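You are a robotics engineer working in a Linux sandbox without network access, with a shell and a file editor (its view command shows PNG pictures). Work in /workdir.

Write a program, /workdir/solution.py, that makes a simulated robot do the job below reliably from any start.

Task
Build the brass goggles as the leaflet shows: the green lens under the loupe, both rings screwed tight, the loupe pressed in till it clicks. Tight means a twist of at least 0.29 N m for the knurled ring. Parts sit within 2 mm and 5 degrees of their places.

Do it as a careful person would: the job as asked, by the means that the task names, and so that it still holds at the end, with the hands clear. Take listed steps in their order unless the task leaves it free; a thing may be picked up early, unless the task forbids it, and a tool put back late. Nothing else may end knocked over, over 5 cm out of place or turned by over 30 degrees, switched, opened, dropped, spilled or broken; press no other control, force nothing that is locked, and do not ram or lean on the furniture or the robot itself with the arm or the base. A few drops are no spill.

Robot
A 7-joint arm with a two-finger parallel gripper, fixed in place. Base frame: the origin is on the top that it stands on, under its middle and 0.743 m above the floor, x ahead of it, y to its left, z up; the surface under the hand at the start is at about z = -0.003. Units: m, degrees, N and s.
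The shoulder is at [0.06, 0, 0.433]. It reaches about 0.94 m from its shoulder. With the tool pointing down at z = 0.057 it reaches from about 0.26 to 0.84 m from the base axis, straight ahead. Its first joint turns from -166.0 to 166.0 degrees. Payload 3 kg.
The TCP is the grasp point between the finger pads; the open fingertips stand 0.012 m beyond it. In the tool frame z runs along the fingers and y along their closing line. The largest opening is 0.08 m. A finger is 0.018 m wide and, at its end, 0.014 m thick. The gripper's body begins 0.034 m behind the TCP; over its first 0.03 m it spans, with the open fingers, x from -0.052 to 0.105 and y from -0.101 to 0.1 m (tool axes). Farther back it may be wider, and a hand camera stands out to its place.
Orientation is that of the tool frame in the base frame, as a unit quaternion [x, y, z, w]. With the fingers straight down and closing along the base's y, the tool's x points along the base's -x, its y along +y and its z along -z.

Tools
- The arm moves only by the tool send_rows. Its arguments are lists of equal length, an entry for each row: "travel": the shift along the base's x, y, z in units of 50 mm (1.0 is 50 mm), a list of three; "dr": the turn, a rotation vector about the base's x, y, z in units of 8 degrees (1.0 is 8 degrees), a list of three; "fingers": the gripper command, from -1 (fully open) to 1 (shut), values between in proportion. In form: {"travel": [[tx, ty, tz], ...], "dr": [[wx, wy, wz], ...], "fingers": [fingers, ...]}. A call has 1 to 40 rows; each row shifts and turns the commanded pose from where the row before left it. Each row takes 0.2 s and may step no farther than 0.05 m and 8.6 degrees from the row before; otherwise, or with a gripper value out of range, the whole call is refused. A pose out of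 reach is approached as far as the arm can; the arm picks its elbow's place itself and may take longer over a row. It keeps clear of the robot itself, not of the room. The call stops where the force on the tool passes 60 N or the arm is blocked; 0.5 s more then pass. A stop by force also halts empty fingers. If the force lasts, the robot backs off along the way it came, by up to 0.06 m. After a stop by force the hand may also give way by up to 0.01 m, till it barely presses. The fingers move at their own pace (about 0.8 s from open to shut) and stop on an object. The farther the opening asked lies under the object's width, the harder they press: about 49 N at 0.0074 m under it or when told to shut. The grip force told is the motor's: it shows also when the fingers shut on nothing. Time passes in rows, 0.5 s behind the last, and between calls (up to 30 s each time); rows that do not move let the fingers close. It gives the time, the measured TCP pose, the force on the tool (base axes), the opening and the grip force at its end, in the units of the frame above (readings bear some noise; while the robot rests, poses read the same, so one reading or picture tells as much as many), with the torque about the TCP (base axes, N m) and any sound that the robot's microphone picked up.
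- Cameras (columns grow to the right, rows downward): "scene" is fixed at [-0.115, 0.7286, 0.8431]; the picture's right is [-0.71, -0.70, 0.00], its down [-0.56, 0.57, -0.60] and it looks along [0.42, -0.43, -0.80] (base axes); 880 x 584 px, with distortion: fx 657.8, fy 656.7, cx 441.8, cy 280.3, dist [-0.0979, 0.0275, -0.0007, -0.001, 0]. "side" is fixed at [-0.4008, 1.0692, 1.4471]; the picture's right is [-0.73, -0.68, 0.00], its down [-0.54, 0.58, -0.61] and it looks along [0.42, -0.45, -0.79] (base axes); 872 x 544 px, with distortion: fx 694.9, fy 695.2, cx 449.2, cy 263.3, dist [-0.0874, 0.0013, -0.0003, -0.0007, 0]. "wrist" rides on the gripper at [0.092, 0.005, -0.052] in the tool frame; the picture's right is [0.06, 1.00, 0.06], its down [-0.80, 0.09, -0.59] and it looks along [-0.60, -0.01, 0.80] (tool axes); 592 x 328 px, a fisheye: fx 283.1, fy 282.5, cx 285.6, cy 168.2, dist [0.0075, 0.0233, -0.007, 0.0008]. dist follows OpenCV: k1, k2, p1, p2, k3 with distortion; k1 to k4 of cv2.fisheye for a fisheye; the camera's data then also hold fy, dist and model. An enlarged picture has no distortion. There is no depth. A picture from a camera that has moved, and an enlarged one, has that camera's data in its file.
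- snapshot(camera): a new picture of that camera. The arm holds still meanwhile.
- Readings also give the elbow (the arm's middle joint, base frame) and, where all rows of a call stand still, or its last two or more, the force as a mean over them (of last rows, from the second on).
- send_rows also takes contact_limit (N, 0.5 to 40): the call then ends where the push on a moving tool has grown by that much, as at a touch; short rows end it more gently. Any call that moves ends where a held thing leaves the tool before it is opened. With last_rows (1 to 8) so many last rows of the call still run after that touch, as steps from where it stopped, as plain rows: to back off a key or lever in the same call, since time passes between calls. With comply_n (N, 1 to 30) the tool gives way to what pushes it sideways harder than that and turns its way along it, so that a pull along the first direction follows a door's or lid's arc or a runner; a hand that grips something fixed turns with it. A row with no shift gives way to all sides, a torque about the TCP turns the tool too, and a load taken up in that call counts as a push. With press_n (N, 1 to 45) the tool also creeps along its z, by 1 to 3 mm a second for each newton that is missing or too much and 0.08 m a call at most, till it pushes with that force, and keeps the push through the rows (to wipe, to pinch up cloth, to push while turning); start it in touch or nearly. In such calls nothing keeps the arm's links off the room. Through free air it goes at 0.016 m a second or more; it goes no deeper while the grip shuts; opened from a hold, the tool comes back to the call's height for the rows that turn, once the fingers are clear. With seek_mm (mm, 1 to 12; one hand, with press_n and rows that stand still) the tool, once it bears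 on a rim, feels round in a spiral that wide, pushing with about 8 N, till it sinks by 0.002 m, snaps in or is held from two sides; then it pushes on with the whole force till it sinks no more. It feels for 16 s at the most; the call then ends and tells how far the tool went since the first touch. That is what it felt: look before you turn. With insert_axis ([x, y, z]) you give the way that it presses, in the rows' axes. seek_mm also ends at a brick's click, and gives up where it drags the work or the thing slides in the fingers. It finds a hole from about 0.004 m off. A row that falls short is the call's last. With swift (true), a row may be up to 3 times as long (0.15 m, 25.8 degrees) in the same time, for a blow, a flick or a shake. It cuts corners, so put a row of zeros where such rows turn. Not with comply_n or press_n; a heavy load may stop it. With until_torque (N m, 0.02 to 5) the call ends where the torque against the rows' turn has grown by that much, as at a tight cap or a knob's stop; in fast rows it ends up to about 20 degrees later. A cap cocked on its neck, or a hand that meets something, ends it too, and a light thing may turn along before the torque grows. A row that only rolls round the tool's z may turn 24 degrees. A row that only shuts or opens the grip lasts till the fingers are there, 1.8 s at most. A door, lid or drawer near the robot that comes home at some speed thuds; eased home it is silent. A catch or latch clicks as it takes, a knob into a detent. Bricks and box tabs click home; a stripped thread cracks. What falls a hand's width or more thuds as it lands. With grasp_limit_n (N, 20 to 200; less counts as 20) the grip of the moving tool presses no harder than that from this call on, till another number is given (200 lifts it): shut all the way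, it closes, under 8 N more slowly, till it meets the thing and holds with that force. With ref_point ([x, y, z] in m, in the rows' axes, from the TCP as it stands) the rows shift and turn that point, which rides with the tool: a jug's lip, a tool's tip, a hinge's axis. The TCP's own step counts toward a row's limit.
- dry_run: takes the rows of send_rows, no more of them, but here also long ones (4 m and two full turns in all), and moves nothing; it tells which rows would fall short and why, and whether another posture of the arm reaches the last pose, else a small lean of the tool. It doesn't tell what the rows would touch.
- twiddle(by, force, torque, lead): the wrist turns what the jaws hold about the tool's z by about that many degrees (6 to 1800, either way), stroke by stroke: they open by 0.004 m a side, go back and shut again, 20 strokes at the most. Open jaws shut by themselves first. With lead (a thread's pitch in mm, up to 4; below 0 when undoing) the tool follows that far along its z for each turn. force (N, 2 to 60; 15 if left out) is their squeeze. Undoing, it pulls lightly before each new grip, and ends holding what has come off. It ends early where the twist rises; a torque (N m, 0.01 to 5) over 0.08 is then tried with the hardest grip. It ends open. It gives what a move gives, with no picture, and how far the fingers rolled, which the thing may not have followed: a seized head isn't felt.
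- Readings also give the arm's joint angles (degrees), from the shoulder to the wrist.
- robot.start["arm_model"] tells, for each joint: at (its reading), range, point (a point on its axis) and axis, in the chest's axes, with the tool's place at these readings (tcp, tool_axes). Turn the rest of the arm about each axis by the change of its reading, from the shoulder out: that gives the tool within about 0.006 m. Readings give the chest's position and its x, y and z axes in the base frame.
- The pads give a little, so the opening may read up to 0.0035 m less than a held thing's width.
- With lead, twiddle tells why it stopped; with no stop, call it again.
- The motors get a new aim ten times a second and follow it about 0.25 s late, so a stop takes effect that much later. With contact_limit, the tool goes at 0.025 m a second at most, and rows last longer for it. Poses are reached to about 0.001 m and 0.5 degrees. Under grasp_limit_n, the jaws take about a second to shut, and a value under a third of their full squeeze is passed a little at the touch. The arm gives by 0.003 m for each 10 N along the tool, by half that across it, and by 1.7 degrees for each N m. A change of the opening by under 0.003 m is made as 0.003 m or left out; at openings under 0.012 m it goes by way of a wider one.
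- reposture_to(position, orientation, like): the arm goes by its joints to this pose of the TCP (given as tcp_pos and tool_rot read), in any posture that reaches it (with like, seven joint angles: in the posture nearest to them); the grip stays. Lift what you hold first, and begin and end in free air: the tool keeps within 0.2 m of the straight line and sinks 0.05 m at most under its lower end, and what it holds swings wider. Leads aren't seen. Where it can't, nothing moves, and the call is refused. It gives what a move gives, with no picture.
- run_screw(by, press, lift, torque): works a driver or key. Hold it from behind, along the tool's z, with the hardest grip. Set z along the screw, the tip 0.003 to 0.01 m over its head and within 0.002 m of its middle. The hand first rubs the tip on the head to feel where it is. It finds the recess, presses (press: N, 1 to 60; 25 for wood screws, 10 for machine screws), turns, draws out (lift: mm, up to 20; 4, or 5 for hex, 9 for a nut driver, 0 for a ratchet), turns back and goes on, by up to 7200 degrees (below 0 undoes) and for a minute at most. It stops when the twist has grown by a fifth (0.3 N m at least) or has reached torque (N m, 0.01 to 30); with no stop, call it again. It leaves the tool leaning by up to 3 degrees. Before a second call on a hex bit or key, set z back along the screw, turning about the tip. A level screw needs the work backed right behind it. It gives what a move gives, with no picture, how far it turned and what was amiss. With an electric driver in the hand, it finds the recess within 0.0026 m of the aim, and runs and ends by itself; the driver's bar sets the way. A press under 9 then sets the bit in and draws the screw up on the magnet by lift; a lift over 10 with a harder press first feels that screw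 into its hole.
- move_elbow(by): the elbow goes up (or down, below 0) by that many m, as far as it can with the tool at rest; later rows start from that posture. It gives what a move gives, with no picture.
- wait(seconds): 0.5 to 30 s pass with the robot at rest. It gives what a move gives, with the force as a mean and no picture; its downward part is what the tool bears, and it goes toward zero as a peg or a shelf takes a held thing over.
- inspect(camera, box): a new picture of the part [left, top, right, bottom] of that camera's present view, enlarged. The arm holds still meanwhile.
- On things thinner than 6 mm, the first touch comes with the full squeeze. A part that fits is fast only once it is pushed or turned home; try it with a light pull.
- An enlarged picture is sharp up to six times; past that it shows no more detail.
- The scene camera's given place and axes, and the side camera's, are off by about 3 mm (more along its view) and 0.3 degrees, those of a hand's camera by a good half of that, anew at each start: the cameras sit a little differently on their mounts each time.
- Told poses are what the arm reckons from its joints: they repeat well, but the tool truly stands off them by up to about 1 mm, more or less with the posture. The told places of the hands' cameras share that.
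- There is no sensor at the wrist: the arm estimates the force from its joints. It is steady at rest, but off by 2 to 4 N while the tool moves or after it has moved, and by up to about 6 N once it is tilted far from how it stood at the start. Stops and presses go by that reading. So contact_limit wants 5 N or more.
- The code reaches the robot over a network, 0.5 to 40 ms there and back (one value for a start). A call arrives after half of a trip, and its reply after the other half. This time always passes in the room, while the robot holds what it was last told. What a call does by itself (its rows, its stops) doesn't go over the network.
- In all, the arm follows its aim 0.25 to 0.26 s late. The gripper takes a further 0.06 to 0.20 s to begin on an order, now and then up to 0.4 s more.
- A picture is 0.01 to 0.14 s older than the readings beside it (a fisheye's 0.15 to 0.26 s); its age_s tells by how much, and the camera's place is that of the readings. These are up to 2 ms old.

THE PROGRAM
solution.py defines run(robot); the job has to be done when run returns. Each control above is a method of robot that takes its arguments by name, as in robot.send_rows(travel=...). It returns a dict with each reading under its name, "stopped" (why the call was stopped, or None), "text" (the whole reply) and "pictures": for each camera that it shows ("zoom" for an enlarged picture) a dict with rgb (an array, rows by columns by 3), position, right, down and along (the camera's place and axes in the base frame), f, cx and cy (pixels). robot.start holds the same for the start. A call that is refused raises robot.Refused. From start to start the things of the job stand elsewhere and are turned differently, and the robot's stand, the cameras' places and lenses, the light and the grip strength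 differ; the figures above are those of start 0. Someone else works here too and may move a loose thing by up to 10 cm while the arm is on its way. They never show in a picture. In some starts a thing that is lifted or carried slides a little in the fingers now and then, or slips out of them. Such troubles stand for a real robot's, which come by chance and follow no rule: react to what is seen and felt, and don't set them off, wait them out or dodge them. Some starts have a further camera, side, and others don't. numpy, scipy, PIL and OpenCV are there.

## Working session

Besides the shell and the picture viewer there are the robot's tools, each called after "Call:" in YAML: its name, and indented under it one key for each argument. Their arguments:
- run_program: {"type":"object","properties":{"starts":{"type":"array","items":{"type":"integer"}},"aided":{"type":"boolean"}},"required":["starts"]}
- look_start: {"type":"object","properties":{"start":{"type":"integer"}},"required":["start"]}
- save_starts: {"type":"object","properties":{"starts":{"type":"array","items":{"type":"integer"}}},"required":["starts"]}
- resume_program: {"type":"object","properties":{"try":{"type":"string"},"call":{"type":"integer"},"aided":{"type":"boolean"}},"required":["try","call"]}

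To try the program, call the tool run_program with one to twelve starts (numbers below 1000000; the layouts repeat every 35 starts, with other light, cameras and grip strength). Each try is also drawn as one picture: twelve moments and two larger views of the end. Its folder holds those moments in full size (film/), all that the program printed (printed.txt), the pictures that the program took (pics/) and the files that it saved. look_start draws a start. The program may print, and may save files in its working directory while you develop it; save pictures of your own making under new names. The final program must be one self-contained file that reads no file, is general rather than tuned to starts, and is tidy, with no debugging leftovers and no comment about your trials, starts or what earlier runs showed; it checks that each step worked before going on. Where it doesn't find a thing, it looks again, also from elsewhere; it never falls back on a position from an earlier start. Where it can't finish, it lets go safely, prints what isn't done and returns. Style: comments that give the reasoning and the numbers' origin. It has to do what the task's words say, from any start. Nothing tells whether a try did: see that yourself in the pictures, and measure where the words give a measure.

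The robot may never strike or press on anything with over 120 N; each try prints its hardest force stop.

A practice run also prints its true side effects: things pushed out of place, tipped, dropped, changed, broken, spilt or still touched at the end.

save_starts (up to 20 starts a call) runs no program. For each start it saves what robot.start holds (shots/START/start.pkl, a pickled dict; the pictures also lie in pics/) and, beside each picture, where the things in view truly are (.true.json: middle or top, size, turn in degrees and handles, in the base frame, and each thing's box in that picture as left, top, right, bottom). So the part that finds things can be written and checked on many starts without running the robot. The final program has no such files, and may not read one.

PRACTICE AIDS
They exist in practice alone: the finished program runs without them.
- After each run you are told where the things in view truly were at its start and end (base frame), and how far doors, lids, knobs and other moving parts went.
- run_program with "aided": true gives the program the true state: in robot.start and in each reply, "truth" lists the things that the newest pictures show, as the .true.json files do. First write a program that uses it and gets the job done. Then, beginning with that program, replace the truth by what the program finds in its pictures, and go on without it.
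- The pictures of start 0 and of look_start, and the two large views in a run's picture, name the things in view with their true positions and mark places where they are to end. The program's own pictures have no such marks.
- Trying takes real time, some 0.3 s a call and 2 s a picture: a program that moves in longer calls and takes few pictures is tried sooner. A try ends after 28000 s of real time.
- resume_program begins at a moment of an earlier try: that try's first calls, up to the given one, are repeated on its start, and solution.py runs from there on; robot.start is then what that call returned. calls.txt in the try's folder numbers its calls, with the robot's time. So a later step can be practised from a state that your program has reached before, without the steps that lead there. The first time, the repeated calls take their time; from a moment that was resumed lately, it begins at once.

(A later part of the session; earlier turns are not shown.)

```bash
cd /workdir && cat src/p1_head.py src/p2_shapes.py
```

```text
"""Builds the brass goggles: lenses, guards, knurled rings, then the loupe.

The hand camera does the seeing. A sweep from above gives a map of what stands on the
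bench and a rough place for each part; enlarged close views, to which a model's edges are
fitted, give places to a few tenths of a millimetre. Every part is looked at just before
it is gripped, again in the fingers over its seat, and once more when it has been let go.

Lengths are in metres and angles in degrees; a pose is a 4 x 4 matrix in the base frame.
"""
import contextlib
import itertools

import cv2
import numpy as np
from scipy import ndimage
from scipy.spatial import Delaunay, cKDTree
from scipy.spatial.transform import Rotation

MM = 0.001
X, Y, Z = np.eye(3)


class Setback(Exception):
    """A step did not work out; it may be begun afresh."""


class NoRoom(Setback):
    """The arm can get to none of the poses offered."""


# ---------------------------------------------------------------------------------------
# Poses
# ---------------------------------------------------------------------------------------

def pose(position=(0, 0, 0), rotation=np.eye(3)):
    """The pose, or the stack of poses, with these positions and rotation matrices."""
    position, rotation = np.asarray(position, float), np.asarray(rotation, float)
    result = np.zeros(np.broadcast_shapes(position.shape[:-1], rotation.shape[:-2]) + (4, 4))
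    result[..., :3, :3], result[..., :3, 3], result[..., 3, 3] = rotation, position, 1
    return result


def turn(vector):
    """The pose that only turns, by a rotation vector (or by each of a list of them)."""
    return pose(rotation=Rotation.from_rotvec(vector, degrees=True).as_matrix())


def turn_between(first, second):
    """The rotation vector, in base axes, that turns the first pose like the second."""
    change = second[..., :3, :3] @ np.swapaxes(first[..., :3, :3], -1, -2)
    return Rotation.from_matrix(change).as_rotvec(degrees=True)


def inverse(place):
    return np.linalg.inv(place)


def carried(place, points):
    """Points given in a pose's own frame, in the outer frame."""
    turned = points @ np.swapaxes(place[..., :3, :3], -1, -2).copy()
    return turned + (place[:3, 3] if place.ndim == 2 else place[..., None, :3, 3])


def length(vectors):
    return np.sqrt(np.einsum("...i,...i", vectors, vectors))


def unit(vectors):
    return vectors / np.maximum(length(vectors), 1e-12)[..., None]


def bearing(vector):
    return np.degrees(np.arctan2(vector[..., 1], vector[..., 0]))


def angle_between(first, second):
    return np.degrees(np.arccos(np.clip((unit(first) * unit(second)).sum(-1), -1, 1)))


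def wrapped(angle, period=360):
    return (angle + period / 2) % period - period / 2


def grid(*ranges):
    """Every combination of the given values, as one flat array for each range."""
    return [values.ravel() for values in np.meshgrid(*ranges, indexing="ij")]


def pointing_down(heading, lean):
    """Tool orientations: fingers down, the camera's side toward `heading`, then leant about
    the closing line. A lean above 0 lifts the camera and lowers the back of the hand."""
    return (turn(np.multiply.outer(heading, Z)) @ turn(180 * X)
            @ turn(np.multiply.outer(lean, Y)))


# ---------------------------------------------------------------------------------------
# Shapes. Their figures are in mm, measured in enlarged pictures, for a kit of size 1; all
# the pieces of one kit share a size, which is read off the goggle frame.
# ---------------------------------------------------------------------------------------

# An edge is a list of samples (point, direction, radius). A radius other than 0 marks the
# flank of a rod, which shows that far to one side of its axis from wherever it is seen.

def circle(radius, z, count, at=(0, 0)):
    angles = np.linspace(0, 2 * np.pi, count, endpoint=False)
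    cos, sin, nil = np.cos(angles), np.sin(angles), np.zeros(count)
    return np.c_[at[0] + radius * cos, at[1] + radius * sin, nil + z, -sin, cos, nil, nil]


def segment(start, end, count, radius=0):
    run = np.subtract(end, start)
    points = start + np.outer((np.arange(count) + 0.5) / count, run)
    return np.c_[points, np.tile(np.r_[unit(run), radius], (count, 1))]


def flanks(radius, low, high, count, at=(0, 0)):
    return np.vstack([segment((*at, low), (*at, high), count, side * radius) for side in (-1, 1)])


def corners(half, z, at=(0, 0), angle=0):
    signs = np.array([(1, 1), (-1, 1), (-1, -1), (1, -1)])
    return carried(pose((*at, z)) @ turn(angle * Z), np.c_[signs * half, np.zeros(4)])


def rectangle(half, z, count, at=(0, 0), angle=0):
    ends = corners(half, z, at, angle)
    return np.vstack([segment(ends[k - 1], ends[k], count) for k in range(4)])


class Tube:
    """An upright cylinder, hollow if it has a bore; `bevel` and `mouth` chamfer its top."""

    def __init__(self, low, high, radius, bore=0, at=(0, 0), bevel=0, mouth=0):
        self.figures = low, high, radius, bore, at, bevel, mouth
        rims = {(radius, low), (radius, high - bevel), (radius - bevel, high)}
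        if bore:
            rims |= {(bore, low), (bore, high - mouth), (bore + mouth, high)}
        self.edges = np.vstack([circle(r, z, int(8 + 2.5 * r), at) for r, z in sorted(rims)]
                               + [flanks(radius, low, high - bevel, int(high - low) + 1, at)])

    def distance(self, points):
        low, high, radius, bore, at, bevel, mouth = self.figures
        r, z = length(points[..., :2] - at), points[..., 2]
        across = np.maximum(r - radius, bore - r) if bore else r - radius
        chamfer = np.maximum(r - radius + bevel, bore - r + mouth if bore else -np.inf) + z - high
        return np.maximum(prism_distance(across, z, low, high), chamfer / np.sqrt(2))


class Block:
    """An upright box, turned by `angle`; with a hole it is a square socket."""

    def __init__(self, low, high, half, at=(0, 0), angle=0, hole=0):
        self.figures = low, high, np.array(half), at, turn(angle * Z)[:2, :2], hole
        uprights = zip(corners(half, low, at, angle), corners(half, high, at, angle))
        count = int(min(6 + max(half), 30))
        edges = [rectangle(half, z, count, at, angle) for z in (low, high)]
        edges += [segment(*ends, int(min(high - low, 8)) + 1) for ends in uprights]
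        self.edges = np.vstack(edges + [rectangle(hole, high, count, at, angle)] * bool(hole))

    def distance(self, points):
        low, high, half, at, axes, hole = self.figures
        local = np.abs((points[..., :2] - at) @ axes)
        across = prism_distance(local[..., 0] - half[0], local[..., 1], -half[1], half[1])
        if hole:
            across = np.maximum(across, hole - local.max(-1))
        return prism_distance(across, points[..., 2], low, high)


def prism_distance(across, z, low, high):
    """Signed distance from a prism, given the signed distance from its footprint."""
    along = np.maximum(low - z, z - high)
    outside = np.hypot(np.maximum(across, 0), np.maximum(along, 0))
    return outside + np.minimum(np.maximum(across, along), 0)


class Shape:
    """Solids, a few bold edges by which to search for them, and the height of their middle."""

    def __init__(self, name, middle, solids, outline):
        self.name, self.middle, self.solids = name, middle, solids
        self.outline = np.vstack(outline)
        self.edges = np.vstack([solid.edges for solid in solids])
        self.extent = length(self.edges[:, :3] - middle * Z).max()


class Thing:
    """A shape of some size at some pose."""

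    def __init__(self, shape, place, size):
        self.shape, self.pose, self.size = shape, place, size
        self.scale = size * MM
        self.middle, self.extent = self.point(0, 0, shape.middle), shape.extent * self.scale

    def at(self, place):
        return Thing(self.shape, place, self.size)

    @property
    def tilt(self):
        return angle_between(self.pose[:3, 2], Z)

    @property
    def width(self):
        """Across a part's first solid, which is the one that the fingers take."""
        return 2 * self.shape.solids[0].figures[2] * self.scale

    def flipped(self):
        return self.at(self.pose @ pose(2 * self.shape.middle * self.scale * Z) @ turn(180 * X))

    def point(self, *local):
        return carried(self.pose, np.multiply(local, self.scale))

    def points(self):
        return carried(self.pose, self.shape.edges[:, :3] * self.scale)

    def local(self, points):
        return carried(inverse(self.pose), points) / self.scale

    def distance(self, points):
        local = self.local(points)
        return self.scale * np.min([solid.distance(local) for solid in self.shape.solids], 0)


def lens_shape(name):
    solids = [Tube(1, 16, 19, bore=16.4, bevel=1), Tube(0, 15.2, 16.4)]
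    return Shape(name, 8, solids, [circle(18.7, 15.3, 24), flanks(19, 2, 14, 3)])


# The round parts stand on z = 0.
RED_LENS, GREEN_LENS = lens_shape("red lens"), lens_shape("green lens")
GUARD = Shape("lens guard", 5.5,
              [Tube(0, 11, 22.45, bore=19.45, bevel=0.6), Tube(8.5, 11, 9, bore=6.9)],
              [circle(22.3, 10.6, 20), circle(19.45, 11, 20), flanks(22.45, 1, 10, 2)])
SPOKES = np.vstack([segment(inner[:3], outer[:3], 5, side) for side in (-0.9, 0.9)
                    for inner, outer in zip(circle(10, 10, 6), circle(18.5, 10, 6))])
RING = Shape("knurled ring", 9.5,
             [Tube(0, 17.5, 26, bore=23.6), Tube(16.5, 19, 25.25, bore=19.75)],
             [circle(25.6, 18.5, 20), circle(19.75, 19, 20), flanks(26, 2, 16, 3)])
ROUND = (RED_LENS, GREEN_LENS, GUARD, RING)

# The loupe stands on the tip of its square peg and holds its lens out along x.
# By itself it lies on its knob and on the rim of its lens, which is rolled to either side.
LOUPE_LENGTH, KNOB_RADIUS, PEG_LENGTH, LOUPE_ROLL = 57.5, 6.25, 10.5, 78
LOUPE = Shape("loupe", 36,
              [Tube(39.2, LOUPE_LENGTH, KNOB_RADIUS, bevel=0.8),           # knob
               Tube(12, 39.2, 2.5),                                        # stem
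               Block(PEG_LENGTH, 12, (4.3, 4.3), angle=45),                # collar
               Block(0.7, PEG_LENGTH, (2.95, 2.95), angle=45),             # peg
               Block(41, 43.5, (6.5, 1.9), at=(12.3, 0)),                  # arm
               Tube(39.6, 44.6, 12.9, bore=10.9, at=(31.1, 0))],           # rim of the lens
              [flanks(KNOB_RADIUS, 40, 57, 4), flanks(2.5, 13, 39, 4), flanks(3.2, 1, 10, 2)]
              + [circle(5.6, z, 6) for z in (39.2, LOUPE_LENGTH)] + [circle(2.5, 0, 4)]
              + [circle(12.9, z, 10, at=(31.1, 0)) for z in (39.6, 44.6)])

# The frame lies in its jig, whose board is 12 thick; z = 0 is the bench, x runs along the strap.
CUPS = [(38, 0), (-38, 0)]       # the first is the one beside the loupe's socket
LEDGE, CUP_TOP, SOCKET_AT, SOCKET_TOP = 30, 38, (61.45, 23.45), 27.8
BOARD_HALF = (128, 41)
FRAME = Shape("goggle frame", 28,
              [Tube(17, CUP_TOP, 22.5, bore=19.3, at=cup, mouth=0.85) for cup in CUPS]
              + [Tube(17, LEDGE, 19.3, bore=16.8, at=cup) for cup in CUPS]
              + [Block(12.6, SOCKET_TOP, (6.1, 6.1), at=SOCKET_AT, hole=4)],
              [circle(radius, CUP_TOP, 16, cup) for cup in CUPS for radius in (19.8, 22.5)]
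              + [rectangle(BOARD_HALF, 12, 5)]
              + [rectangle(half, SOCKET_TOP, 2, SOCKET_AT) for half in (3.4, 6.1)])
JIG = Shape("jig", 10, [Block(0, 12, BOARD_HALF), Block(12, 20, (48, 31)),      # board, rails,
                        Block(12, 20, (124, 15)), Block(12, 25, (68, 10))],     # strap, lugs
            [rectangle(BOARD_HALF, 12, 5)])

# The loupe's stand: a plate with a square socket in its middle and a post under the lens.
STAND_HALF, STAND_SOCKET_TOP, POST_AT = (43.6, 33.7), 23.8, (-22, -22)
STAND = Shape("loupe stand", 20,
              [Block(0, 12.2, STAND_HALF), Block(12.2, STAND_SOCKET_TOP, (7.3, 7.3), hole=4.3),
               Tube(12.2, 52.1, 6, at=POST_AT)],
              [rectangle(STAND_HALF, 12.2, 5), rectangle(7.3, STAND_SOCKET_TOP, 3),
               circle(6, 52.1, 8, POST_AT), flanks(6, 14, 50, 4, POST_AT)])

# A finger's black pad about its own middle, which lies PAD_HALF beyond half the opening.
FULL_OPENING, TIP, PAD_HALF = 0.08, 12 * MM, 4.72
PAD = Shape("pad", 0, [Block(-5.6, 9.6, (8.85, PAD_HALF))], [rectangle((8.85, PAD_HALF), -5.6, 4)])


def balls(radius, xs, ys, zs):
    """Rows of (x, y, z, radius) on a lattice."""
    return np.column_stack(grid(xs, ys, zs, [radius])) * MM


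def finger_balls(opening):
    """Balls that fill both fingers, in the tool frame: 18 wide and 14 thick along the pad,
    flaring to 21 by 27 at the root."""
    ys = opening / 2 / MM + np.linspace(0, 14, 5)
    layers = [balls(0, np.linspace(-9, 9, 5), np.r_[ys, -ys], [12])]
    for z in np.linspace(9, -34, 10):
        flare = np.clip((-5 - z) / 25, 0, 1)
        ys = opening / 2 / MM + np.linspace(3, 11 + 13 * flare, 3)
        layers.append(balls(3, np.linspace(-1, 1, 3) * (6 + 1.5 * flare), np.r_[ys, -ys], [z]))
    return np.vstack(layers)


def hand_balls(camera):
    """Balls that fill the rest of the hand, given the camera's place in the tool frame."""
    x, y, z = camera / MM
    return np.vstack(
        [balls(8, [-11, 0, 11], np.linspace(-94, 94, 21), [-42]),       # body
         balls(23, [0], np.linspace(-80, 80, 11), [-64]),
         balls(30, [0], np.linspace(-75, 75, 9), [-92]),
         balls(8, [-45, -34], [-9, 9], [-56, -68, -80]),                # box on its back
         balls(19, [x - 1], [y - 7, y + 7], [z - 11]),                  # camera
         balls(27, [0], [-62, 62], [-130]),                             # handle and cable
         balls(50, [0], [0], np.linspace(-130, -280, 7))]               # wrist
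        + [balls(9, [x - back], [y], [z - 12 - 0.45 * back]) for back in (24, 36, 48)])  # stalk
```

```bash
cd /workdir && cat src/p3_vision.py
```

```text
# ---------------------------------------------------------------------------------------
# Seeing
# ---------------------------------------------------------------------------------------

RANDOM = np.random.default_rng(0)


def camera_pose(picture):
    axes = np.transpose([picture["right"], picture["down"], picture["along"]])
    return pose(picture["position"], Rotation.from_matrix(axes).as_matrix())


def sample(image, pixels, outside=0):
    """The image's values at (column, row) positions."""
    flat = pixels.astype(np.float32).clip(-9, 9999).reshape(-1, 2)
    table = np.pad(flat, ((0, 1024 - len(flat) % 1024), (0, 0))).reshape(-1, 1024, 2)
    values = cv2.remap(image, table, None, cv2.INTER_LINEAR, borderValue=(outside,) * 3)
    values = values.reshape((-1,) + image.shape[2:])[:len(flat)].astype(np.float32)
    return values.reshape(pixels.shape[:-1] + image.shape[2:])


def cells_from(mask):
    """Each cell's distance from the nearest one that is set."""
    return cv2.distanceTransform((~mask).astype(np.uint8), cv2.DIST_L2, cv2.DIST_MASK_PRECISE)


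class Camera:
    """The hand camera: its fisheye lens, its told place on the tool, and that place's error."""

    def __init__(self, picture, tool):
        self.lens = picture
        self.size = np.array(picture["rgb"].shape[1::-1])
        self.mount = inverse(tool) @ camera_pose(picture)
        self.error = pose()
        self.hand = hand_balls(self.mount[:3, 3])

    def pixels(self, rays):
        """Where rays, given in the camera's frame, show in a plain picture."""
        lens = self.lens
        angle = np.arctan2(length(rays[..., :2]), rays[..., 2])
        angle = angle * np.polyval(np.r_[lens["dist"][::-1], 1], angle ** 2)
        return (unit(rays[..., :2]) * angle[..., None] * (lens["f"], lens["fy"])
                + (lens["cx"], lens["cy"]))

    def straightened(self, picture):
        """A plain picture as a pinhole camera would have taken it."""
        half = (self.size * (0.75, 0.8)).astype(int)
        columns, rows = np.meshgrid(np.arange(-half[0], half[0]), np.arange(-half[1], half[1]))
        source = self.pixels(np.dstack([columns, rows, np.full(rows.shape, picture["f"])]))
        rgb = cv2.remap(picture["rgb"], source.astype(np.float32), None, cv2.INTER_CUBIC,
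                        borderMode=cv2.BORDER_REPLICATE)
        covered = ((source > 1) & (source < self.size - 2)).all(-1)
        return dict(picture, rgb=rgb, cx=half[0], cy=half[1], covered=covered)

    def box(self, tool, point, radius):
        """The part of the plain picture that shows a ball."""
        centre = carried(inverse(tool @ self.mount), point)
        around = unit(np.column_stack(grid(*[(-1, 0, 1)] * 3)).astype(float))
        pixels = self.pixels(centre + radius * around)
        low = np.clip(pixels.min(0), 0, self.size - 40)
        return np.r_[low, np.clip(pixels.max(0), low + 40, self.size)].astype(int).tolist()


class View:
    """A pinhole picture of the hand camera, with the hand itself masked out."""
    SMOOTHING = 0.8     # pixels, against the grain

    def __init__(self, camera, picture, opening):
        self.camera, self.told, self.opening = camera, camera_pose(picture), opening
        self.tool = self.told @ inverse(camera.mount)
        self.focal, self.centre = picture["f"], np.array([picture["cx"], picture["cy"]])
        self.rgb = cv2.GaussianBlur(picture["rgb"], (0, 0), self.SMOOTHING)
        self.valid = picture.get("covered", np.ones(self.rgb.shape[:2])).astype(np.uint8)
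        hand = np.vstack([finger_balls(opening), camera.hand[camera.hand[:, 2] > -45 * MM]])
        centres = carried(self.tool, hand[:, :3])
        depths = carried(inverse(self.pose), centres)[:, 2]
        for pixel, radius in zip(self.project(centres), (hand[:, 3] + MM) * self.focal / depths):
            cv2.circle(self.valid, tuple(int(value) for value in pixel), int(radius) + 1, 0, -1)
        self.fields = {}

    @property
    def pose(self):
        return self.told @ self.camera.error

    def project(self, points):
        lens = pose(rotation=np.column_stack([self.focal * X, self.focal * Y, (*self.centre, 1)]))
        local = carried(lens @ inverse(self.pose), points)
        depth = np.maximum(local[..., 2], MM)
        return np.stack([local[..., 0] / depth, local[..., 1] / depth], -1)

    def rays(self, pixels):
        flat = (pixels - self.centre) / self.focal
        return unit(np.c_[flat, np.ones(len(flat))]) @ self.pose[:3, :3].T

    def pixels_per_metre(self, point):
        return self.focal / max(carried(inverse(self.pose), point)[2], 0.03)

    def sees(self, points):
        return sample(self.valid, self.project(points)) > 0.99

    def on_surface(self, points, directions, radii):
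        """Edge samples with the rods' flanks moved to where this view has them."""
        sideways = unit(np.cross(directions, points - self.pose[:3, 3]))
        return points + radii[..., None] * sideways

    def edges_at(self, pixels, blur):
        """Each pixel's edge as a vector at twice the edge's angle, so that light-to-dark and
        dark-to-light agree. Its length nears 1 for any clear edge, however strong."""
        blur = max(round(blur), self.SMOOTHING + 0.01)
        if blur not in self.fields:
            image = cv2.GaussianBlur(np.sqrt(self.rgb, dtype=np.float32), (0, 0),
                                     np.sqrt(blur ** 2 - self.SMOOTHING ** 2))
            down, right = np.gradient(np.moveaxis(image, -1, 0).copy(), axis=(1, 2))
            field = np.dstack([(down ** 2 - right ** 2).sum(0), -2 * (down * right).sum(0)])
            faint = (0.35 / (blur + 0.7)) ** 2           # a step of about 10 grey levels
            field *= (self.valid / (length(field) + faint))[..., None]
            self.fields[blur] = (128.5 + 127 * field).astype(np.uint8)      # bytes save memory
        return (sample(self.fields[blur], pixels, outside=128) - 128) / 127


def outline_scores(views, outline, places, size, slack):
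    """How well an outline lies on edges of the views at each pose: 1 at best, about 0 by
    chance. An edge within `slack` of the outline still counts."""
    scores, batches = [], len(places) * len(outline) // 20000 + 1
    scales = np.broadcast_to(size * MM, len(places))[:, None]
    for batch, scale in zip(np.array_split(places, batches), np.array_split(scales, batches)):
        points = carried(batch, outline[:, :3] * scale[..., None])
        directions = carried(pose(rotation=batch[:, :3, :3]), outline[:, 3:6])
        middles = points.mean(1)
        total, seen = np.zeros((2, len(batch)))
        for view in views:
            shown = view.sees(middles)
            if not shown.any():
                continue
            along = directions[shown]
            surface = view.on_surface(points[shown], along, outline[:, 6] * scale[shown])
            pixels = view.project(surface)
            x, y = np.moveaxis(unit(view.project(surface + MM * along) - pixels), -1, 0)
            blur = 0.6 * slack * view.pixels_per_metre(middles[shown].mean(0))
            field = view.edges_at(pixels, blur)
            total[shown] += (field[..., 0] * (x * x - y * y) + field[..., 1] * 2 * x * y).mean(1)
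            seen[shown] += sample(view.valid, pixels).mean(1)
        scores.append(total / np.maximum(seen, min(len(views), 3) * 0.8))
    return np.concatenate(scores)


def nudged(thing, changes):
    """The thing's pose shifted along, and turned about, base axes through its middle."""
    middle = thing.middle
    return pose(middle + changes[..., :3]) @ turn(changes[..., 3:6]) @ pose(-middle) @ thing.pose


def freedom(across=0.0, up=0.0, tilt=0.0, spin=0.0, size=0.0):
    """How far a guess may be off: mm across and up, degrees of tilt and spin, share of size."""
    return np.array([across * MM, across * MM, up * MM, tilt, tilt, spin, size])


def polish(views, thing, outline, spread, slack):
    """Improves a rough guess by random trials that narrow down; gives (score, thing)."""
    for narrowing in 0.65 ** np.arange(6):
        changes = RANDOM.normal(size=(300, 7)) * spread * narrowing
        changes[0] = 0
        places, sizes = nudged(thing, changes), thing.size * (1 + changes[:, 6])
        scores = outline_scores(views, outline, places, sizes, slack * max(narrowing, 0.3))
        thing = Thing(thing.shape, places[scores.argmax()], sizes[scores.argmax()])
    return scores.max(), thing


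def visible_edges(view, thing, others):
    """Which of a thing's edge samples this view shows; their points, pixels and normals."""
    edges = thing.shape.edges
    directions = edges[:, 3:6] @ thing.pose[:3, :3].T
    points = view.on_surface(carried(thing.pose, edges[:, :3] * thing.scale), directions,
                             edges[:, 6] * thing.scale)
    steps = np.r_[0, 0.3, 0.6, 1:12, 12:70:2] * MM
    paths = points[:, None] + steps[:, None] * unit(view.pose[:3, 3] - points)[:, None]
    shown = np.ones(len(points), bool) if thing.shape is PAD else view.sees(points)
    for blocker in (thing, *others):
        shown[shown] = blocker.distance(paths[shown]).min(1) > -0.08 * MM
    points, pixels = points[shown], view.project(points[shown])
    along = unit(view.project(points + MM * directions[shown]) - pixels)
    return shown, points, pixels, along[:, ::-1] * (1, -1)


class Match:
    """For each visible edge point of a thing, the nearest clear edge in a view."""

    def __init__(self, view, thing, others, slack):
        _, points, pixels, self.normals = visible_edges(view, thing, others)
        self.view, self.local = view, thing.local(points)
        self.zoom = view.pixels_per_metre(thing.middle)
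        window = max(slack * self.zoom, 2.5)
        offsets = np.arange(-window - 1.5, window + 1.6, 0.5)
        across = pixels[:, None] + offsets[:, None] * self.normals[:, None]
        along = (self.normals[:, ::-1] * (1, -1))[:, None]
        profile = np.mean([sample(view.rgb, across + k * along) for k in (-1.5, 0, 1.5)], 0)
        step = length(profile[:, 4:] - profile[:, :-4])
        peak = (step[:, 1:-1] >= step[:, 2:]) & (step[:, 1:-1] >= step[:, :-2])
        contrast = step[:, 1:-1] / (profile[:, 3:-3].mean(-1) + 20)
        clear = peak * contrast ** 2 / (contrast ** 2 + 0.06 ** 2)
        best = (clear * np.exp(-(offsets[3:-3] / window) ** 2)).argmax(1)
        self.targets = pixels + offsets[3:-3][best, None] * self.normals
        self.weights = clear[np.arange(len(best)), best]

    def misses(self, thing):
        """How far off its matched edge each point of the thing lies."""
        pixels = self.view.project(carried(thing.pose, self.local * thing.scale))
        return ((pixels - self.targets) * self.normals).sum(1) / self.zoom


def settle(pairs_for, spread, slack, others=()):
    """Finds the changes at which the (view, thing) pairs of pairs_for(changes) lie on their
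    edges: robust least squares, in a window that narrows from `slack` to a third of a mm.
    Gives the changes and the share of edge points that found an edge."""
    free = np.diag(spread)[spread > 0]
    amounts = np.zeros(len(free))
    for window in np.r_[np.geomspace(slack, 0.35 * MM, 7), 0.35 * MM]:
        matches = [Match(view, thing, others, window) for view, thing in pairs_for(amounts @ free)]
        clear = np.concatenate([match.weights for match in matches])

        def misses(trial):
            pairs = zip(matches, pairs_for(trial @ free))
            return np.concatenate([match.misses(thing) for match, (_, thing) in pairs])

        noise = max(window / 4, 0.1 * MM)
        now = misses(amounts)
        slopes = np.array([misses(amounts + step) - now for step in np.eye(len(free)) / 100]) * 100
        change = np.zeros(len(free))
        for _ in range(4):
            # Neighbouring points err alike, so that about ten of them count as one.
            weights = clear / (noise ** 2 + (now + change @ slopes) ** 2) / 10
            change = -np.linalg.solve(slopes * weights @ slopes.T + np.eye(len(free)),
                                      slopes * weights @ now + amounts)
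        amounts = amounts + change
    found = (clear > 0.4) & (np.abs(misses(amounts)) < 0.25 * MM)
    return amounts @ free, found.sum() / max(len(found), 40)


def changed(thing, changes):
    return Thing(thing.shape, nudged(thing, changes), thing.size * (1 + changes[6]))


def fit(views, guess, spread, others=(), tries=12):
    """Lays a thing exactly on its edges; gives (share of edges found, thing). Edges that lie
    close together trap the fit, so it begins afresh until most of them are found."""
    others = [other for other in others if other.distance(guess.middle) < 0.07]
    shown = np.any([visible_edges(view, guess, others)[0] for view in views], 0)
    if shown.sum() < 20:
        return 0, guess
    outline = guess.shape.edges[shown][::shown.sum() // 120 + 1]
    best_share, best, start = 0, guess, guess
    for attempt in range(tries):
        changes, share = settle(lambda trial: [(view, changed(start, trial)) for view in views],
                                spread, 1.2 * MM, others)
        if share > best_share:
            best_share, best = share, changed(start, changes)
        if best_share > 0.8:
            break
        if attempt % 2:
            start = changed(best, RANDOM.normal(size=7) * np.minimum(spread, freedom(1, 1, 2, 2)))
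        else:
            start = polish(views, guess, outline, spread, np.clip(spread[0], MM, 3 * MM))[1]
    return best_share, best


def calibrate(camera, pad_views, frame_views, frame):
    """Finds the camera's error on its bracket together with the frame's pose and size. The
    pads, whose place on the tool is known, fix its shift; the frame's views fix its turn."""
    pads = [(view, Thing(PAD, view.tool @ pose(side * (view.opening / 2 + PAD_HALF * MM) * Y), 1))
            for view, side in zip(pad_views, (-1, 1))]
    before = camera.error

    def pairs_for(trial):
        camera.error = before @ pose(trial[7:10]) @ turn(trial[10:])
        return pads + [(view, changed(frame, trial)) for view in frame_views]

    # The stated error is a good half of 3 mm (more along the view) and of 0.3 degrees.
    spread = np.r_[freedom(2, 2, 0, 2, 0.03), 1.7 * MM, 1.7 * MM, 3 * MM, 0.2, 0.2, 0.2]
    changes, share = settle(pairs_for, spread, (1.5 if frame_views else 5) * MM)
    pairs_for(changes)
    return share, changed(frame, changes)


def ranged_edges(view, neighbours, pixels):
    """Points in space for a view's edge pixels: each is tried, with the colours to both its
    sides, at every distance along its ray against the neighbouring views."""
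    angle = np.radians(bearing(view.edges_at(pixels, 1))) / 2
    trio = [pixels + k * np.c_[-np.sin(angle), np.cos(angle)] for k in (-2, 0, 2)]
    rays = np.stack([view.rays(each) for each in trio], 1)
    own = np.log(np.stack([sample(view.rgb, each) for each in trio], 1)[:, None] + 20)
    own -= own.mean((2, 3), keepdims=True)
    eye = view.pose[:3, 3]
    farthest = np.minimum((eye[2] + 0.04) / -rays[:, 1, 2], 1.2)
    ranges = 1 / np.linspace(1 / 0.2, 1 / farthest, 150).T
    points = eye + ranges[..., None, None] * rays[:, None]
    tolerance = 0.3 * np.abs(own[:, :, 0] - own[:, :, 2]).mean(-1) + 0.01
    votes = np.zeros(ranges.shape)
    for other in neighbours:
        there = other.project(points)
        seen = np.log(sample(other.rgb, there) + 20)
        unlike = np.abs(seen - seen.mean((2, 3), keepdims=True) - own).mean((2, 3))
        votes += (1 - unlike / tolerance).clip(0) * sample(other.valid, there[:, :, 1])
    return points[np.arange(len(points)), votes.argmax(1), 1][votes.max(1) > 0.9]


def edge_cloud(views):
    """Points on the edges of whatever stands on the bench; a point is kept if three views
    come to it, each by itself."""
    eyes, clouds = np.array([view.pose[:3, 3] for view in views]), []
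    for view, eye in zip(views, eyes):
        rows, columns = np.nonzero(cv2.Canny(view.rgb, 25, 50)
                                   * cv2.erode(view.valid, np.ones((9, 9))))
        pixels = np.c_[columns, rows][::len(rows) // 3000 + 1].astype(float)
        pixels = pixels[view.rays(pixels)[:, 2] < -0.25]
        neighbours = [views[index] for index in length(eyes - eye).argsort()[1:6]]
        clouds.append(np.vstack([np.zeros((0, 3))]
                                + [ranged_edges(view, neighbours, pixels[first:first + 100])
                                   for first in range(0, len(pixels), 100)]))
    points = np.vstack(clouds)
    near = 0.012 * cKDTree(eyes).query(points)[0]
    return points[sum(cKDTree(cloud).query(points, distance_upper_bound=near.max())[0] < near
                      for cloud in clouds) >= 3]


# Hue is the bearing of (log R/G, log G/B) taken against the bench: red is near 10, copper 35,
# brass 70 and green 145, and the boards range from pink to olive. The third figure is the
# least length of that vector; the lenses' is near 1, the copper guards' under 0.6.
COLOURS = {RED_LENS: (-25, 35, 0.62), GREEN_LENS: (115, 175, 0.3), GUARD: (10, 58, 0.12),
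           RING: (52, 100, 0.15), LOUPE: (45, 100, 0.12), FRAME: (-10, 105, 0.12),
           STAND: (-10, 105, 0.12)}


class Plan:
    """A square of the bench, divided into cells, in which to search."""
    CELL = 2 * MM

    def __init__(self, centre, radius):
        self.steps = np.arange(0, 2 * radius, self.CELL)
        self.corner = centre - (radius, radius, 0)

    def points(self, rows, columns, heights=0):
        return self.corner + np.stack(np.meshgrid(self.steps[rows], self.steps[columns], heights,
                                                  indexing="ij"), -1)

    def lookup(self, cells, points):
        return sample(cells, (points - self.corner)[..., 1::-1] / self.CELL)

    def relief(self, things):
        """How high the things stand over each cell."""
        heights = np.zeros((len(self.steps),) * 2, np.float32)
        layers = np.arange(1, 60, 2) * MM
        for thing in things:
            rows, columns = (np.flatnonzero(np.abs(self.steps - at) < thing.extent)
                             for at in (thing.middle - self.corner)[:2])
            tops = ((thing.distance(self.points(rows, columns, layers)) < 0) * layers).max(-1)
            heights[np.ix_(rows, columns)] = np.maximum(heights[np.ix_(rows, columns)], tops)
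        return heights

    def patches(self, shape, known):
        """The cells that a shape may cover."""
        return np.ones((len(self.steps),) * 2, bool)


class ColourPlan(Plan):
    """A plan with the bench's colours as from straight above, merged from several views."""

    def __init__(self, centre, radius, views):
        super().__init__(centre, radius)
        every = np.arange(len(self.steps))
        strips = [self.merged(views, self.points(rows, every, 8 * MM)[:, :, 0])
                  for rows in np.array_split(every, 30)]
        tint, count = (np.concatenate(each) for each in zip(*strips))
        # What most views show is mostly grey bench, which gives the light's and the camera's cast.
        cast = np.median(tint[count > 0.7 * count.max()], 0)
        self.tint = np.where(count[..., None] > 0, tint - cast, 0)

    @staticmethod
    def merged(views, points):
        """The median tint at each point, and how many views look down on it."""
        layers = []
        for view in views:
            colour = np.log(sample(view.rgb, view.project(points)) + 10)
            shown = view.sees(points) & (unit(points - view.pose[:3, 3])[..., 2] < -0.55)
            layers.append(np.where(shown[..., None], -np.diff(colour), np.inf))
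        layers = np.sort(layers, 0)
        count = np.isfinite(layers[..., 0]).sum(0)
        middles = np.stack([(count - 1).clip(0) // 2, count // 2])[..., None]
        return np.take_along_axis(layers, middles, 0).mean(0), count

    def patches(self, shape, known):
        """The cells in or beside patches of the shape's colour that no known thing accounts
        for; only the long loupe comes to lie across low things."""
        first_hue, last_hue, strength = COLOURS[shape]
        hue = bearing(self.tint)
        mask = (length(self.tint) > strength) & (hue > first_hue) & (hue < last_hue)
        taken = self.relief([each for each in known if shape is not LOUPE or each.shape is FRAME])
        # Patches over 13 cm across are boxes or floor; the widest thing sought measures 9 cm.
        core = cells_from(~mask) * self.CELL > 0.065
        mask &= (cells_from(core) * self.CELL > 0.065) & (cells_from(taken > 0) > 4)
        return cells_from(mask) <= 2


def resting_turns(shape, thorough):
    """The orientations in which a shape may lie, and which of them need a prop."""
    if shape is LOUPE:
        tilts = (0, 60, 75, 90, 103, 120) if thorough else (75, 90, 103)
        spins = np.outer((-1, 1), (52, LOUPE_ROLL, 100, 125) if thorough else LOUPE_ROLL)
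        heading, tilt, spin = grid(np.arange(0, 360, 12), tilts, spins)
        propped = (tilt != 90) | (np.abs(spin) != LOUPE_ROLL)
    elif shape in ROUND:
        tilts = (15, 30, 45, 65, 90) if thorough else 90
        heading, tilt, spin = (np.r_[0, each] for each in grid(np.arange(0, 360, 18), tilts, 0))
        propped = tilt % 90 > 0
    else:
        heading, tilt, spin = grid(np.arange(0, 360, 7.5), 0, 0)
        propped = tilt > 0
    return turn(np.outer(heading, Z)) @ turn(np.outer(tilt, -Y)) @ turn(np.outer(spin, Z)), propped


def resting_poses(plan, shape, size, known, step, thorough):
    """Yields, tile by tile, the poses at which a shape would lie within its patches of the
    plan, on the bench or on the known things."""
    turns, propped = resting_turns(shape, thorough)
    turns = turns @ pose(-shape.middle * size * MM * Z)
    outline = carried(turns, shape.outline[::3, :3] * size * MM)
    body = carried(turns, shape.edges[:, :3] * size * MM)
    bare = -body[..., 2].min(1) if shape is LOUPE or shape in ROUND else -turns[:, 2, 3]
    body = body[:, ::body.shape[1] // 24]
    patches, relief = plan.patches(shape, known), plan.relief(known)
    # Between two steps a thing may just catch on a narrow top, or just miss it.
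    bounds = [blur(relief, np.ones((4, 4))) for blur in (cv2.erode, cv2.dilate)]
    cells = np.argwhere(cells_from(patches) <= (12 if shape in ROUND else 2))
    cells = cells[(cells % round(step / plan.CELL) == 0).all(1)]
    tiles = cells * plan.CELL // min(0.1, step * np.sqrt(10000 / len(turns))) @ (1, 1000)
    for tile in np.unique(tiles):
        spots = plan.corner + cells[tiles == tile] @ (X, Y) * plan.CELL
        inside = plan.lookup(patches.view(np.uint8), spots[:, None, None] + outline).mean(-1)
        spot, way = np.nonzero(inside > 0.7)
        under = [plan.lookup(bound, spots[spot, None] + body[way]) for bound in bounds]
        low, high = (np.maximum((each - body[way, :, 2]).max(1), bare[way]) for each in under)
        heights = low[:, None] + np.arange(0, 0.04, step)
        possible = (under[1].max(1) > 0) | ~propped[way]
        index, layer = np.nonzero(possible[:, None] & (heights < high[:, None] + step / 2))
        if len(index):
            yield pose(spots[spot[index]] + np.outer(heights[index, layer], Z)) @ turns[way[index]]


def nearest_views(views, point):
    around = point + 0.02 * np.array([X, -X, Y, -Y])
    return sorted(views, key=lambda view: length(view.pose[:3, 3] - point)
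                  - view.sees(around).mean())[:4]


def search(views, plan, shape, size, spread, known=(), count=4, thorough=False):
    """Guesses where a shape lies, as (score, thing), the best first."""
    step = (6 if shape in (FRAME, STAND) else 4) * MM
    slack, finds = 0.8 * step, [(np.zeros((0, 4, 4)), [])]
    for places in resting_poses(plan, shape, size, known, step, thorough):
        near = nearest_views(views, places[:, :3, 3].mean(0))
        hasty = outline_scores(near[:2], shape.outline[::2], places, size, slack)
        places = places[hasty.argsort()[-200:]]
        finds.append((places, outline_scores(near, shape.outline, places, size, slack)))
    places, scores = (np.concatenate(each) for each in zip(*finds))
    middles = carried(places, [shape.middle * size * MM * Z])[:, 0]
    for twin in [thing for thing in known if thing.shape is shape]:
        scores[length(middles - twin.middle) < 0.02] = 0
    guesses = []
    while len(guesses) < count and scores.max(initial=0) > 0.1:
        best = scores.argmax()
        guesses.append(polish(nearest_views(views, middles[best]), Thing(shape, places[best], size),
                              shape.outline, spread, slack))
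        alike = np.flatnonzero(length(middles - middles[best]) < (0.008 if thorough else 0.03))
        if shape not in ROUND:
            alike = alike[length(turn_between(places[alike], places[best])) < 60]
        scores[alike] = 0
    return sorted(guesses, key=lambda guess: -guess[0])
```

```bash
cd /workdir && cat src/p4_arm.py src/p5_pilot.py
```

```text
# ---------------------------------------------------------------------------------------
# The robot
# ---------------------------------------------------------------------------------------

ROW_SHIFT, ROW_TURN, ROW_TIME, MOST_ROWS = 0.05, 8.0, 0.2, 40    # send_rows' units and limit


class Chain:
    """The arm's kinematics, from robot.start["arm_model"]; postures come in stacks."""

    def __init__(self, start):
        model = start["arm_model"]
        chest = pose(start["chest position"], np.transpose(start["chest axes"]))
        self.at = np.array(model["at"])
        self.low, self.high = np.transpose(model["range"])
        self.points = carried(chest, model["point"])
        self.axes = unit(np.array(model["axis"]) @ chest[:3, :3].T)
        axes = Rotation.from_matrix(np.transpose(model["tool_axes"])).as_matrix()
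        self.tool = chest @ pose(model["tcp"], axes)

    def forward(self, postures):
        """The tool's poses, and a point on each joint's axis and that axis."""
        link = pose(np.zeros((len(postures), 3)))
        points, axes = [], []
        for point, axis, change in zip(self.points, self.axes, (postures - self.at).T):
            points.append(link[:, :3, :3] @ point + link[:, :3, 3])
            axes.append(link[:, :3, :3] @ axis)
            link = link @ pose(point) @ turn(np.outer(change, axis)) @ pose(-point)
        return link @ self.tool, np.stack(points, 1), np.stack(axes, 1)

    def solve(self, postures, goals, rounds, spare=False):
        """Postures that reach the goals by the least change, as the robot's own rows do, and
        whether they do. With `spare` the free elbow also draws the joints off their limits."""
        postures = np.array(np.broadcast_to(postures, (len(goals), 7)))
        middle, half = (self.high + self.low) / 2, (self.high - self.low) / 2
        for left in range(rounds, -1, -1):
            tools, points, axes = self.forward(postures)
            error = np.c_[(goals - tools)[:, :3, 3], np.radians(turn_between(tools, goals))]
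            if not left:
                return postures, length(error) < 0.5 * MM
            rates = np.concatenate([np.cross(axes, tools[:, None, :3, 3] - points), axes], -1)
            jacobian = np.swapaxes(rates, 1, 2)
            wish = np.zeros(postures.shape + (1,))
            if spare and left > 5:
                off = (postures - middle) / half
                wish[..., 0] = -0.25 * off ** 7 - 0.15 * off * [0, 0, 1, 0, 0, 0, 0]
            damped = jacobian @ rates + 1e-4 * np.eye(6)
            step = wish + rates @ np.linalg.solve(damped, error[..., None] - jacobian @ wish)
            step = np.degrees(step[..., 0])
            step /= np.maximum(1, np.abs(step).max(1, keepdims=True) / 20)
            postures = np.clip(postures + step, self.low, self.high)

    def margin(self, postures):
        """How far each posture's tightest joint is from its limit."""
        return np.minimum(postures - self.low, self.high - postures).min(-1)

    def arm_balls(self, postures):
        """Balls over the forearm and the wrist's housing, in the base frame."""
        _, points, axes = self.forward(postures)
        elbow, wrist = points[:, 3], points[:, 5]
        centres = [elbow] + [wrist - back * axes[:, 4] for back in np.linspace(0, 0.36, 7)]
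        centres += [wrist - back * axes[:, 4] + out * axes[:, 5]
                    for back, out in ((0, 0.07), (0.06, 0.06), (0.12, 0.04))]
        centres = np.stack(centres, 1)
        return np.concatenate([centres, np.full(centres.shape[:2] + (1,), 0.06)], -1)


class Arm:
    """Sends the robot's calls and keeps its newest readings."""

    def __init__(self, robot):
        self.robot = robot
        self.chain = Chain(robot.start)
        self.sounds = ""
        self.read(robot.start)
        self.aim = self.tool            # the commanded pose, from which rows count
        self.asked = self.opening       # the opening asked

    def read(self, reply):
        self.force, self.torque = np.array(reply["force"]), np.array(reply["wrist_torque"])
        self.sounds += str(reply.get("heard") or "")
        self.tool = pose(reply["tcp_pos"], Rotation.from_quat(reply["tool_rot"]).as_matrix())
        self.posture = np.array(reply["joint angles"])
        self.opening = reply["gripper_width"]
        self.stop = reply["stopped"] or ""

    def call(self, name, **arguments):
        """Runs a control after which the commanded pose is where the tool stands."""
        self.read(getattr(self.robot, name)(**arguments))
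        self.aim = self.tool
        if "left the tool" in self.stop:
            raise Setback("the part slipped out of the fingers")

    def rows(self, count, shift=np.zeros(3), spin=np.zeros(3), **options):
        fingers = float(np.clip(1 - 2 * self.asked / FULL_OPENING, -1, 1))
        self.call("send_rows", travel=[(shift / count / ROW_SHIFT).tolist()] * count,
                  dr=[(spin / count / ROW_TURN).tolist()] * count, fingers=[fingers] * count,
                  **options)

    def line(self, goal, speed=0.06, **options):
        """Moves the tool straight to a pose; tells whether it got there without a stop."""
        shift, spin = (goal - self.aim)[:3, 3], turn_between(self.aim, goal)
        count = max(length(shift) / (speed * ROW_TIME), length(spin) / ROW_TURN, 1)
        self.rows(int(min(np.ceil(count), MOST_ROWS)), shift, spin, **options)
        if not self.stop:
            self.aim = goal
        return not self.stop

    def shift(self, vector, **options):
        return self.line(pose(vector) @ self.aim, **options)

    def jaws(self, opening, **options):
        aim, self.asked = self.aim, min(opening, FULL_OPENING)
        self.rows(2, **options)
        self.aim = aim

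    def swing(self, posture):
        """Moves by the joints, in legs short enough to follow the path that was checked.
        Tells whether the robot agreed to."""
        first = self.posture
        legs = int(np.abs((posture - first)[:6]).max() // 50) + 1
        for waypoint in np.linspace(first, posture, legs + 1)[1:]:
            goal = self.chain.forward(waypoint[None])[0][0]
            try:
                self.call("reposture_to", position=goal[:3, 3].tolist(), like=waypoint.tolist(),
                          orientation=Rotation.from_matrix(goal[:3, :3]).as_quat().tolist())
            except self.robot.Refused:
                return False
            if self.stop:
                raise Setback(f"the arm stopped on its way: {self.stop}")
            self.aim = goal
        return True

    def rest(self):
        """Lets the arm settle, for a picture is up to a quarter of a second old."""
        self.read(self.robot.wait(seconds=0.5))


class Room:
    """The furniture as a map of heights, and the distance from it throughout the arm's reach."""
    CELL, RADIUS, CEILING = 7 * MM, 1.05, 0.62

    def __init__(self, hub, level, cloud):
        self.level, self.marks = level, cKDTree(cloud[:, :2])
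        steps = np.arange(-self.RADIUS, self.RADIUS, self.CELL)
        self.corner = hub + (steps[0], steps[0], level)
        cells = hub[:2] + np.column_stack(grid(steps, steps)).reshape(len(steps), -1, 2)
        heights = np.full(cells.shape[:2], -1.0)
        cloud = cloud[(cloud[:, 2] > level + 0.022) & (length((cloud - hub)[:, :2]) < 1)]
        indices = np.round((cloud - self.corner)[:, :2] / self.CELL).astype(int)
        np.maximum.at(heights, tuple(indices.T), cloud[:, 2])
        heights = np.maximum(ndimage.grey_closing(heights, 4), self.leaflet_and_wall(cells, cloud))
        # The robot's own stand: the raised plate, the arm's column on it and the pole behind.
        x, y = np.moveaxis(cells, -1, 0)
        heights[(x > -0.195) & (x < 0.148) & (y > -0.13) & (y < 0.215)] = 0.10
        heights[length(cells - hub[:2]) < 0.08] = 0.45
        heights[length(cells - (-0.16, 0.17)) < 0.05] = self.CEILING
        self.heights = heights
        # Layer by layer; a byte holds whole mm up to 140, which is as far as anything looks.
        self.field = np.full((int(self.CEILING / self.CELL) + 1, *heights.shape), 140, np.uint8)
        for layer in range(len(self.field)):
            across = cells_from(heights >= level + (layer - 0.5) * self.CELL).clip(0, 20)
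            for up, above in enumerate(self.field[layer:layer + 20]):
                above[:] = np.minimum(above, np.sqrt(across ** 2 + up ** 2) * self.CELL / MM + 0.5)

    def leaflet_and_wall(self, cells, cloud):
        """Blank paper and plaster have no edges, so the leaflet's slope is drawn through its
        print, and the wall that it stands against is put up behind its ridge."""
        tall, sheet = cloud[cloud[:, 2] > self.level + 0.09], []
        for trio in RANDOM.choice(tall, (300, 3)) if len(tall) else ():
            normal = unit(np.cross(*(trio[1:] - trio[0])))
            near = tall[np.abs((tall - trio[0]) @ normal) < 4 * MM]
            if 0.25 < abs(normal[2]) < 0.75 and len(near) > len(sheet):
                sheet = near
        if len(sheet) < 100:
            return -1
        centre = sheet.mean(0)
        normal = np.linalg.eigh(np.cov(sheet.T))[1][:, 0]
        slope = -normal[:2] / normal[2]
        sideways = unit(slope[::-1] * (1, -1))
        first, last = np.percentile(sheet[:, :2] @ sideways, (0.5, 99.5)) + (-0.02, 0.02)
        ridge = np.percentile(sheet[:, 2], 99.5) + 0.015
        plane = centre[2] + (cells - centre[:2]) @ slope
        paper = np.where((cells @ sideways > first) & (cells @ sideways < last), plane, -1)
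        return np.where(plane > ridge + 0.05, self.CEILING, np.minimum(paper, ridge))

    def distance(self, points):
        x, y, z = np.moveaxis((points - self.corner) / self.CELL, -1, 0)
        return ndimage.map_coordinates(self.field, (z, x, y), float, order=1, mode="nearest") * MM


def unease(gap, comfort):
    """A cost that grows from 0 at a comfortable gap to 1 at none."""
    return (1 - gap / comfort).clip(0) ** 2


class Pilot:
    """Chooses among poses of the tool and brings the arm there without touching anything."""

    def __init__(self, arm, camera, things):
        self.arm, self.chain, self.hand, self.things = arm, arm.chain, camera.hand, things
        self.hub = self.chain.points[0] * (1, 1, 0)
        self.room = Room(self.hub, 0, np.zeros((0, 3)))
        self.held = None        # the thing in the fingers, with its pose in the tool frame

    def gap(self, centres, radii, floor=0.0):
        """For each set of balls, its least distance from the room and the known things."""
        # The map is good to about 4 mm.
        gaps = np.minimum(self.room.distance(centres) - 4 * MM,
                          centres[..., 2] - self.room.level - floor)
        for thing in self.things.values():
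            near = length(centres - thing.middle) < thing.extent + radii + 0.03
            gaps[near] = np.minimum(gaps[near], thing.distance(centres[near]))
        return (gaps - radii).min(-1)

    def tool_gap(self, tools, parts, floor=0.0):
        return self.gap(carried(tools, parts[:, :3]), parts[:, 3], floor)

    def arm_gap(self, postures):
        parts = self.chain.arm_balls(postures)
        return self.gap(parts[..., :3], parts[..., 3])

    def weigh(self, goals, costs, backs, openings):
        """Adds to each goal's cost for crowding and for awkward joints, on a straight way in
        from `backs` behind it. Gives the costs, infinite where the hand or the arm doesn't
        fit, and the postures from which to go in. A cost of 1 is a mild dislike."""
        costs = np.array(np.broadcast_to(costs, len(goals)), float)
        ways = [pose(share * backs) @ goals for share in (0, 0.15, 0.4, 0.7, 1)]
        fingers = np.vstack([finger_balls(opening) for opening in openings])
        for parts, floor, least, comfort in ((self.hand, 0, 2, 30), (fingers, -1, 0.3, 6)):
            live = np.isfinite(costs)
            gaps = np.min([self.tool_gap(tools[live], parts, floor) for tools in ways], 0) / MM
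            costs[live] += np.where(gaps > least, 4 * unease(gaps, comfort), np.inf)
        live = np.argsort(costs)[:min(np.isfinite(costs).sum(), 160)]
        best, postures = np.full(len(goals), np.inf), np.zeros((len(goals), 7))
        outward = bearing(goals[live, :3, 3] - self.hub)
        seeds = [np.outer(outward, np.eye(7)[0]) + (0, 20, 0, 130, twist, 40, roll)
                 for twist, roll in itertools.product((-80, 0, 80), (-135, 45))]
        for seed in [self.arm.posture, *seeds] if len(live) else ():
            outer, reached = self.chain.solve(seed, ways[-1][live], 35, spare=True)
            inner, inside = self.chain.solve(outer, goals[live], 6)
            margin = np.minimum(self.chain.margin(outer), self.chain.margin(inner))
            gaps = np.minimum(self.arm_gap(outer), self.arm_gap(inner))
            trip = np.abs(outer - self.arm.posture) @ (1, 1, 1, 1, 1, 1, 0.5) / 150
            total = costs[live] + 3 * unease(margin, 20) + 3 * unease(gaps, 0.04) + trip
            better = reached & inside & (margin > 2) & (gaps > 5 * MM) & (total < best[live])
            best[live[better]], postures[live[better]] = total[better], outer[better]
        return best, postures

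    def roll_room(self, goals, postures):
        """How far the tool can roll either way from each goal, up to 85 degrees."""
        room = np.full(len(goals), 85)
        for way in (-1, 1):
            rolled = postures
            for roll in range(5, 90, 10):
                tools = goals @ turn(way * roll * Z)
                rolled, reached = self.chain.solve(rolled, tools, 6)
                gaps = np.minimum(self.tool_gap(tools, self.hand), self.arm_gap(rolled))
                free = reached & (self.chain.margin(rolled) > 3) & (gaps > 5 * MM)
                room = np.where(free, room, room.clip(0, max(roll - 10, 0)))
        return room

    def travel_gap(self, postures):
        """The least gap round the arm, the hand and its load in each posture. They also stay
        as high as a loose part stands, in case one has been moved into the way."""
        parts = [self.hand, finger_balls(self.arm.opening)]
        if self.held:
            points = self.held.points()[::5]
            parts.append(np.c_[points, np.zeros(len(points))])
        tools = self.chain.forward(postures)[0]
        return np.minimum(self.tool_gap(tools, np.vstack(parts), 0.02), self.arm_gap(postures))

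    def route(self, posture):
        """The lowest clear chain of postures to this one, or None."""
        ends = np.array([self.arm.posture, posture])
        tools, end_gaps = self.chain.forward(ends)[0], self.travel_gap(ends)
        for height, inward in ((0, 0), (0.11, 0), (0.16, 0), (0.24, 0), (0.24, 1), (0.4, 1)):
            spokes = (tools[:, :3, 3] - self.hub) * (1, 1, 0)
            shifts = (np.outer((height - tools[:, 2, 3]).clip(0), Z)
                      + inward * (0.38 * unit(spokes) - spokes))
            vias, reached = self.chain.solve(ends, pose(shifts) @ tools, 25)
            stops = [ends[0], *vias[reached & (length(shifts) > 5 * MM)], ends[1]]
            path = np.vstack([np.linspace(first, last, int(np.abs(last - first).max() / 1.5) + 5)
                              for first, last in zip(stops, stops[1:])])
            # 12 mm are wanted, except near an end that has less.
            away = length(path[:, None] - ends)
            wanted = np.minimum(12 * MM, (end_gaps - MM + away * MM / 2).min(1))
            if (self.travel_gap(path) > wanted).all():
                return stops[1:]
        return None

    def reach(self, goals, costs, backs=np.zeros(3), openings=None):
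        """Goes to `backs` behind the best of the goals, and tells which one that is."""
        costs, postures = self.weigh(goals, costs, backs, openings or [self.arm.opening])
        for index in np.argsort(costs)[:min(np.isfinite(costs).sum(), 8)]:
            stops = self.route(postures[index])
            if stops and all(self.arm.swing(stop) for stop in stops):
                return index
        raise NoRoom("the hand finds no room there")
```

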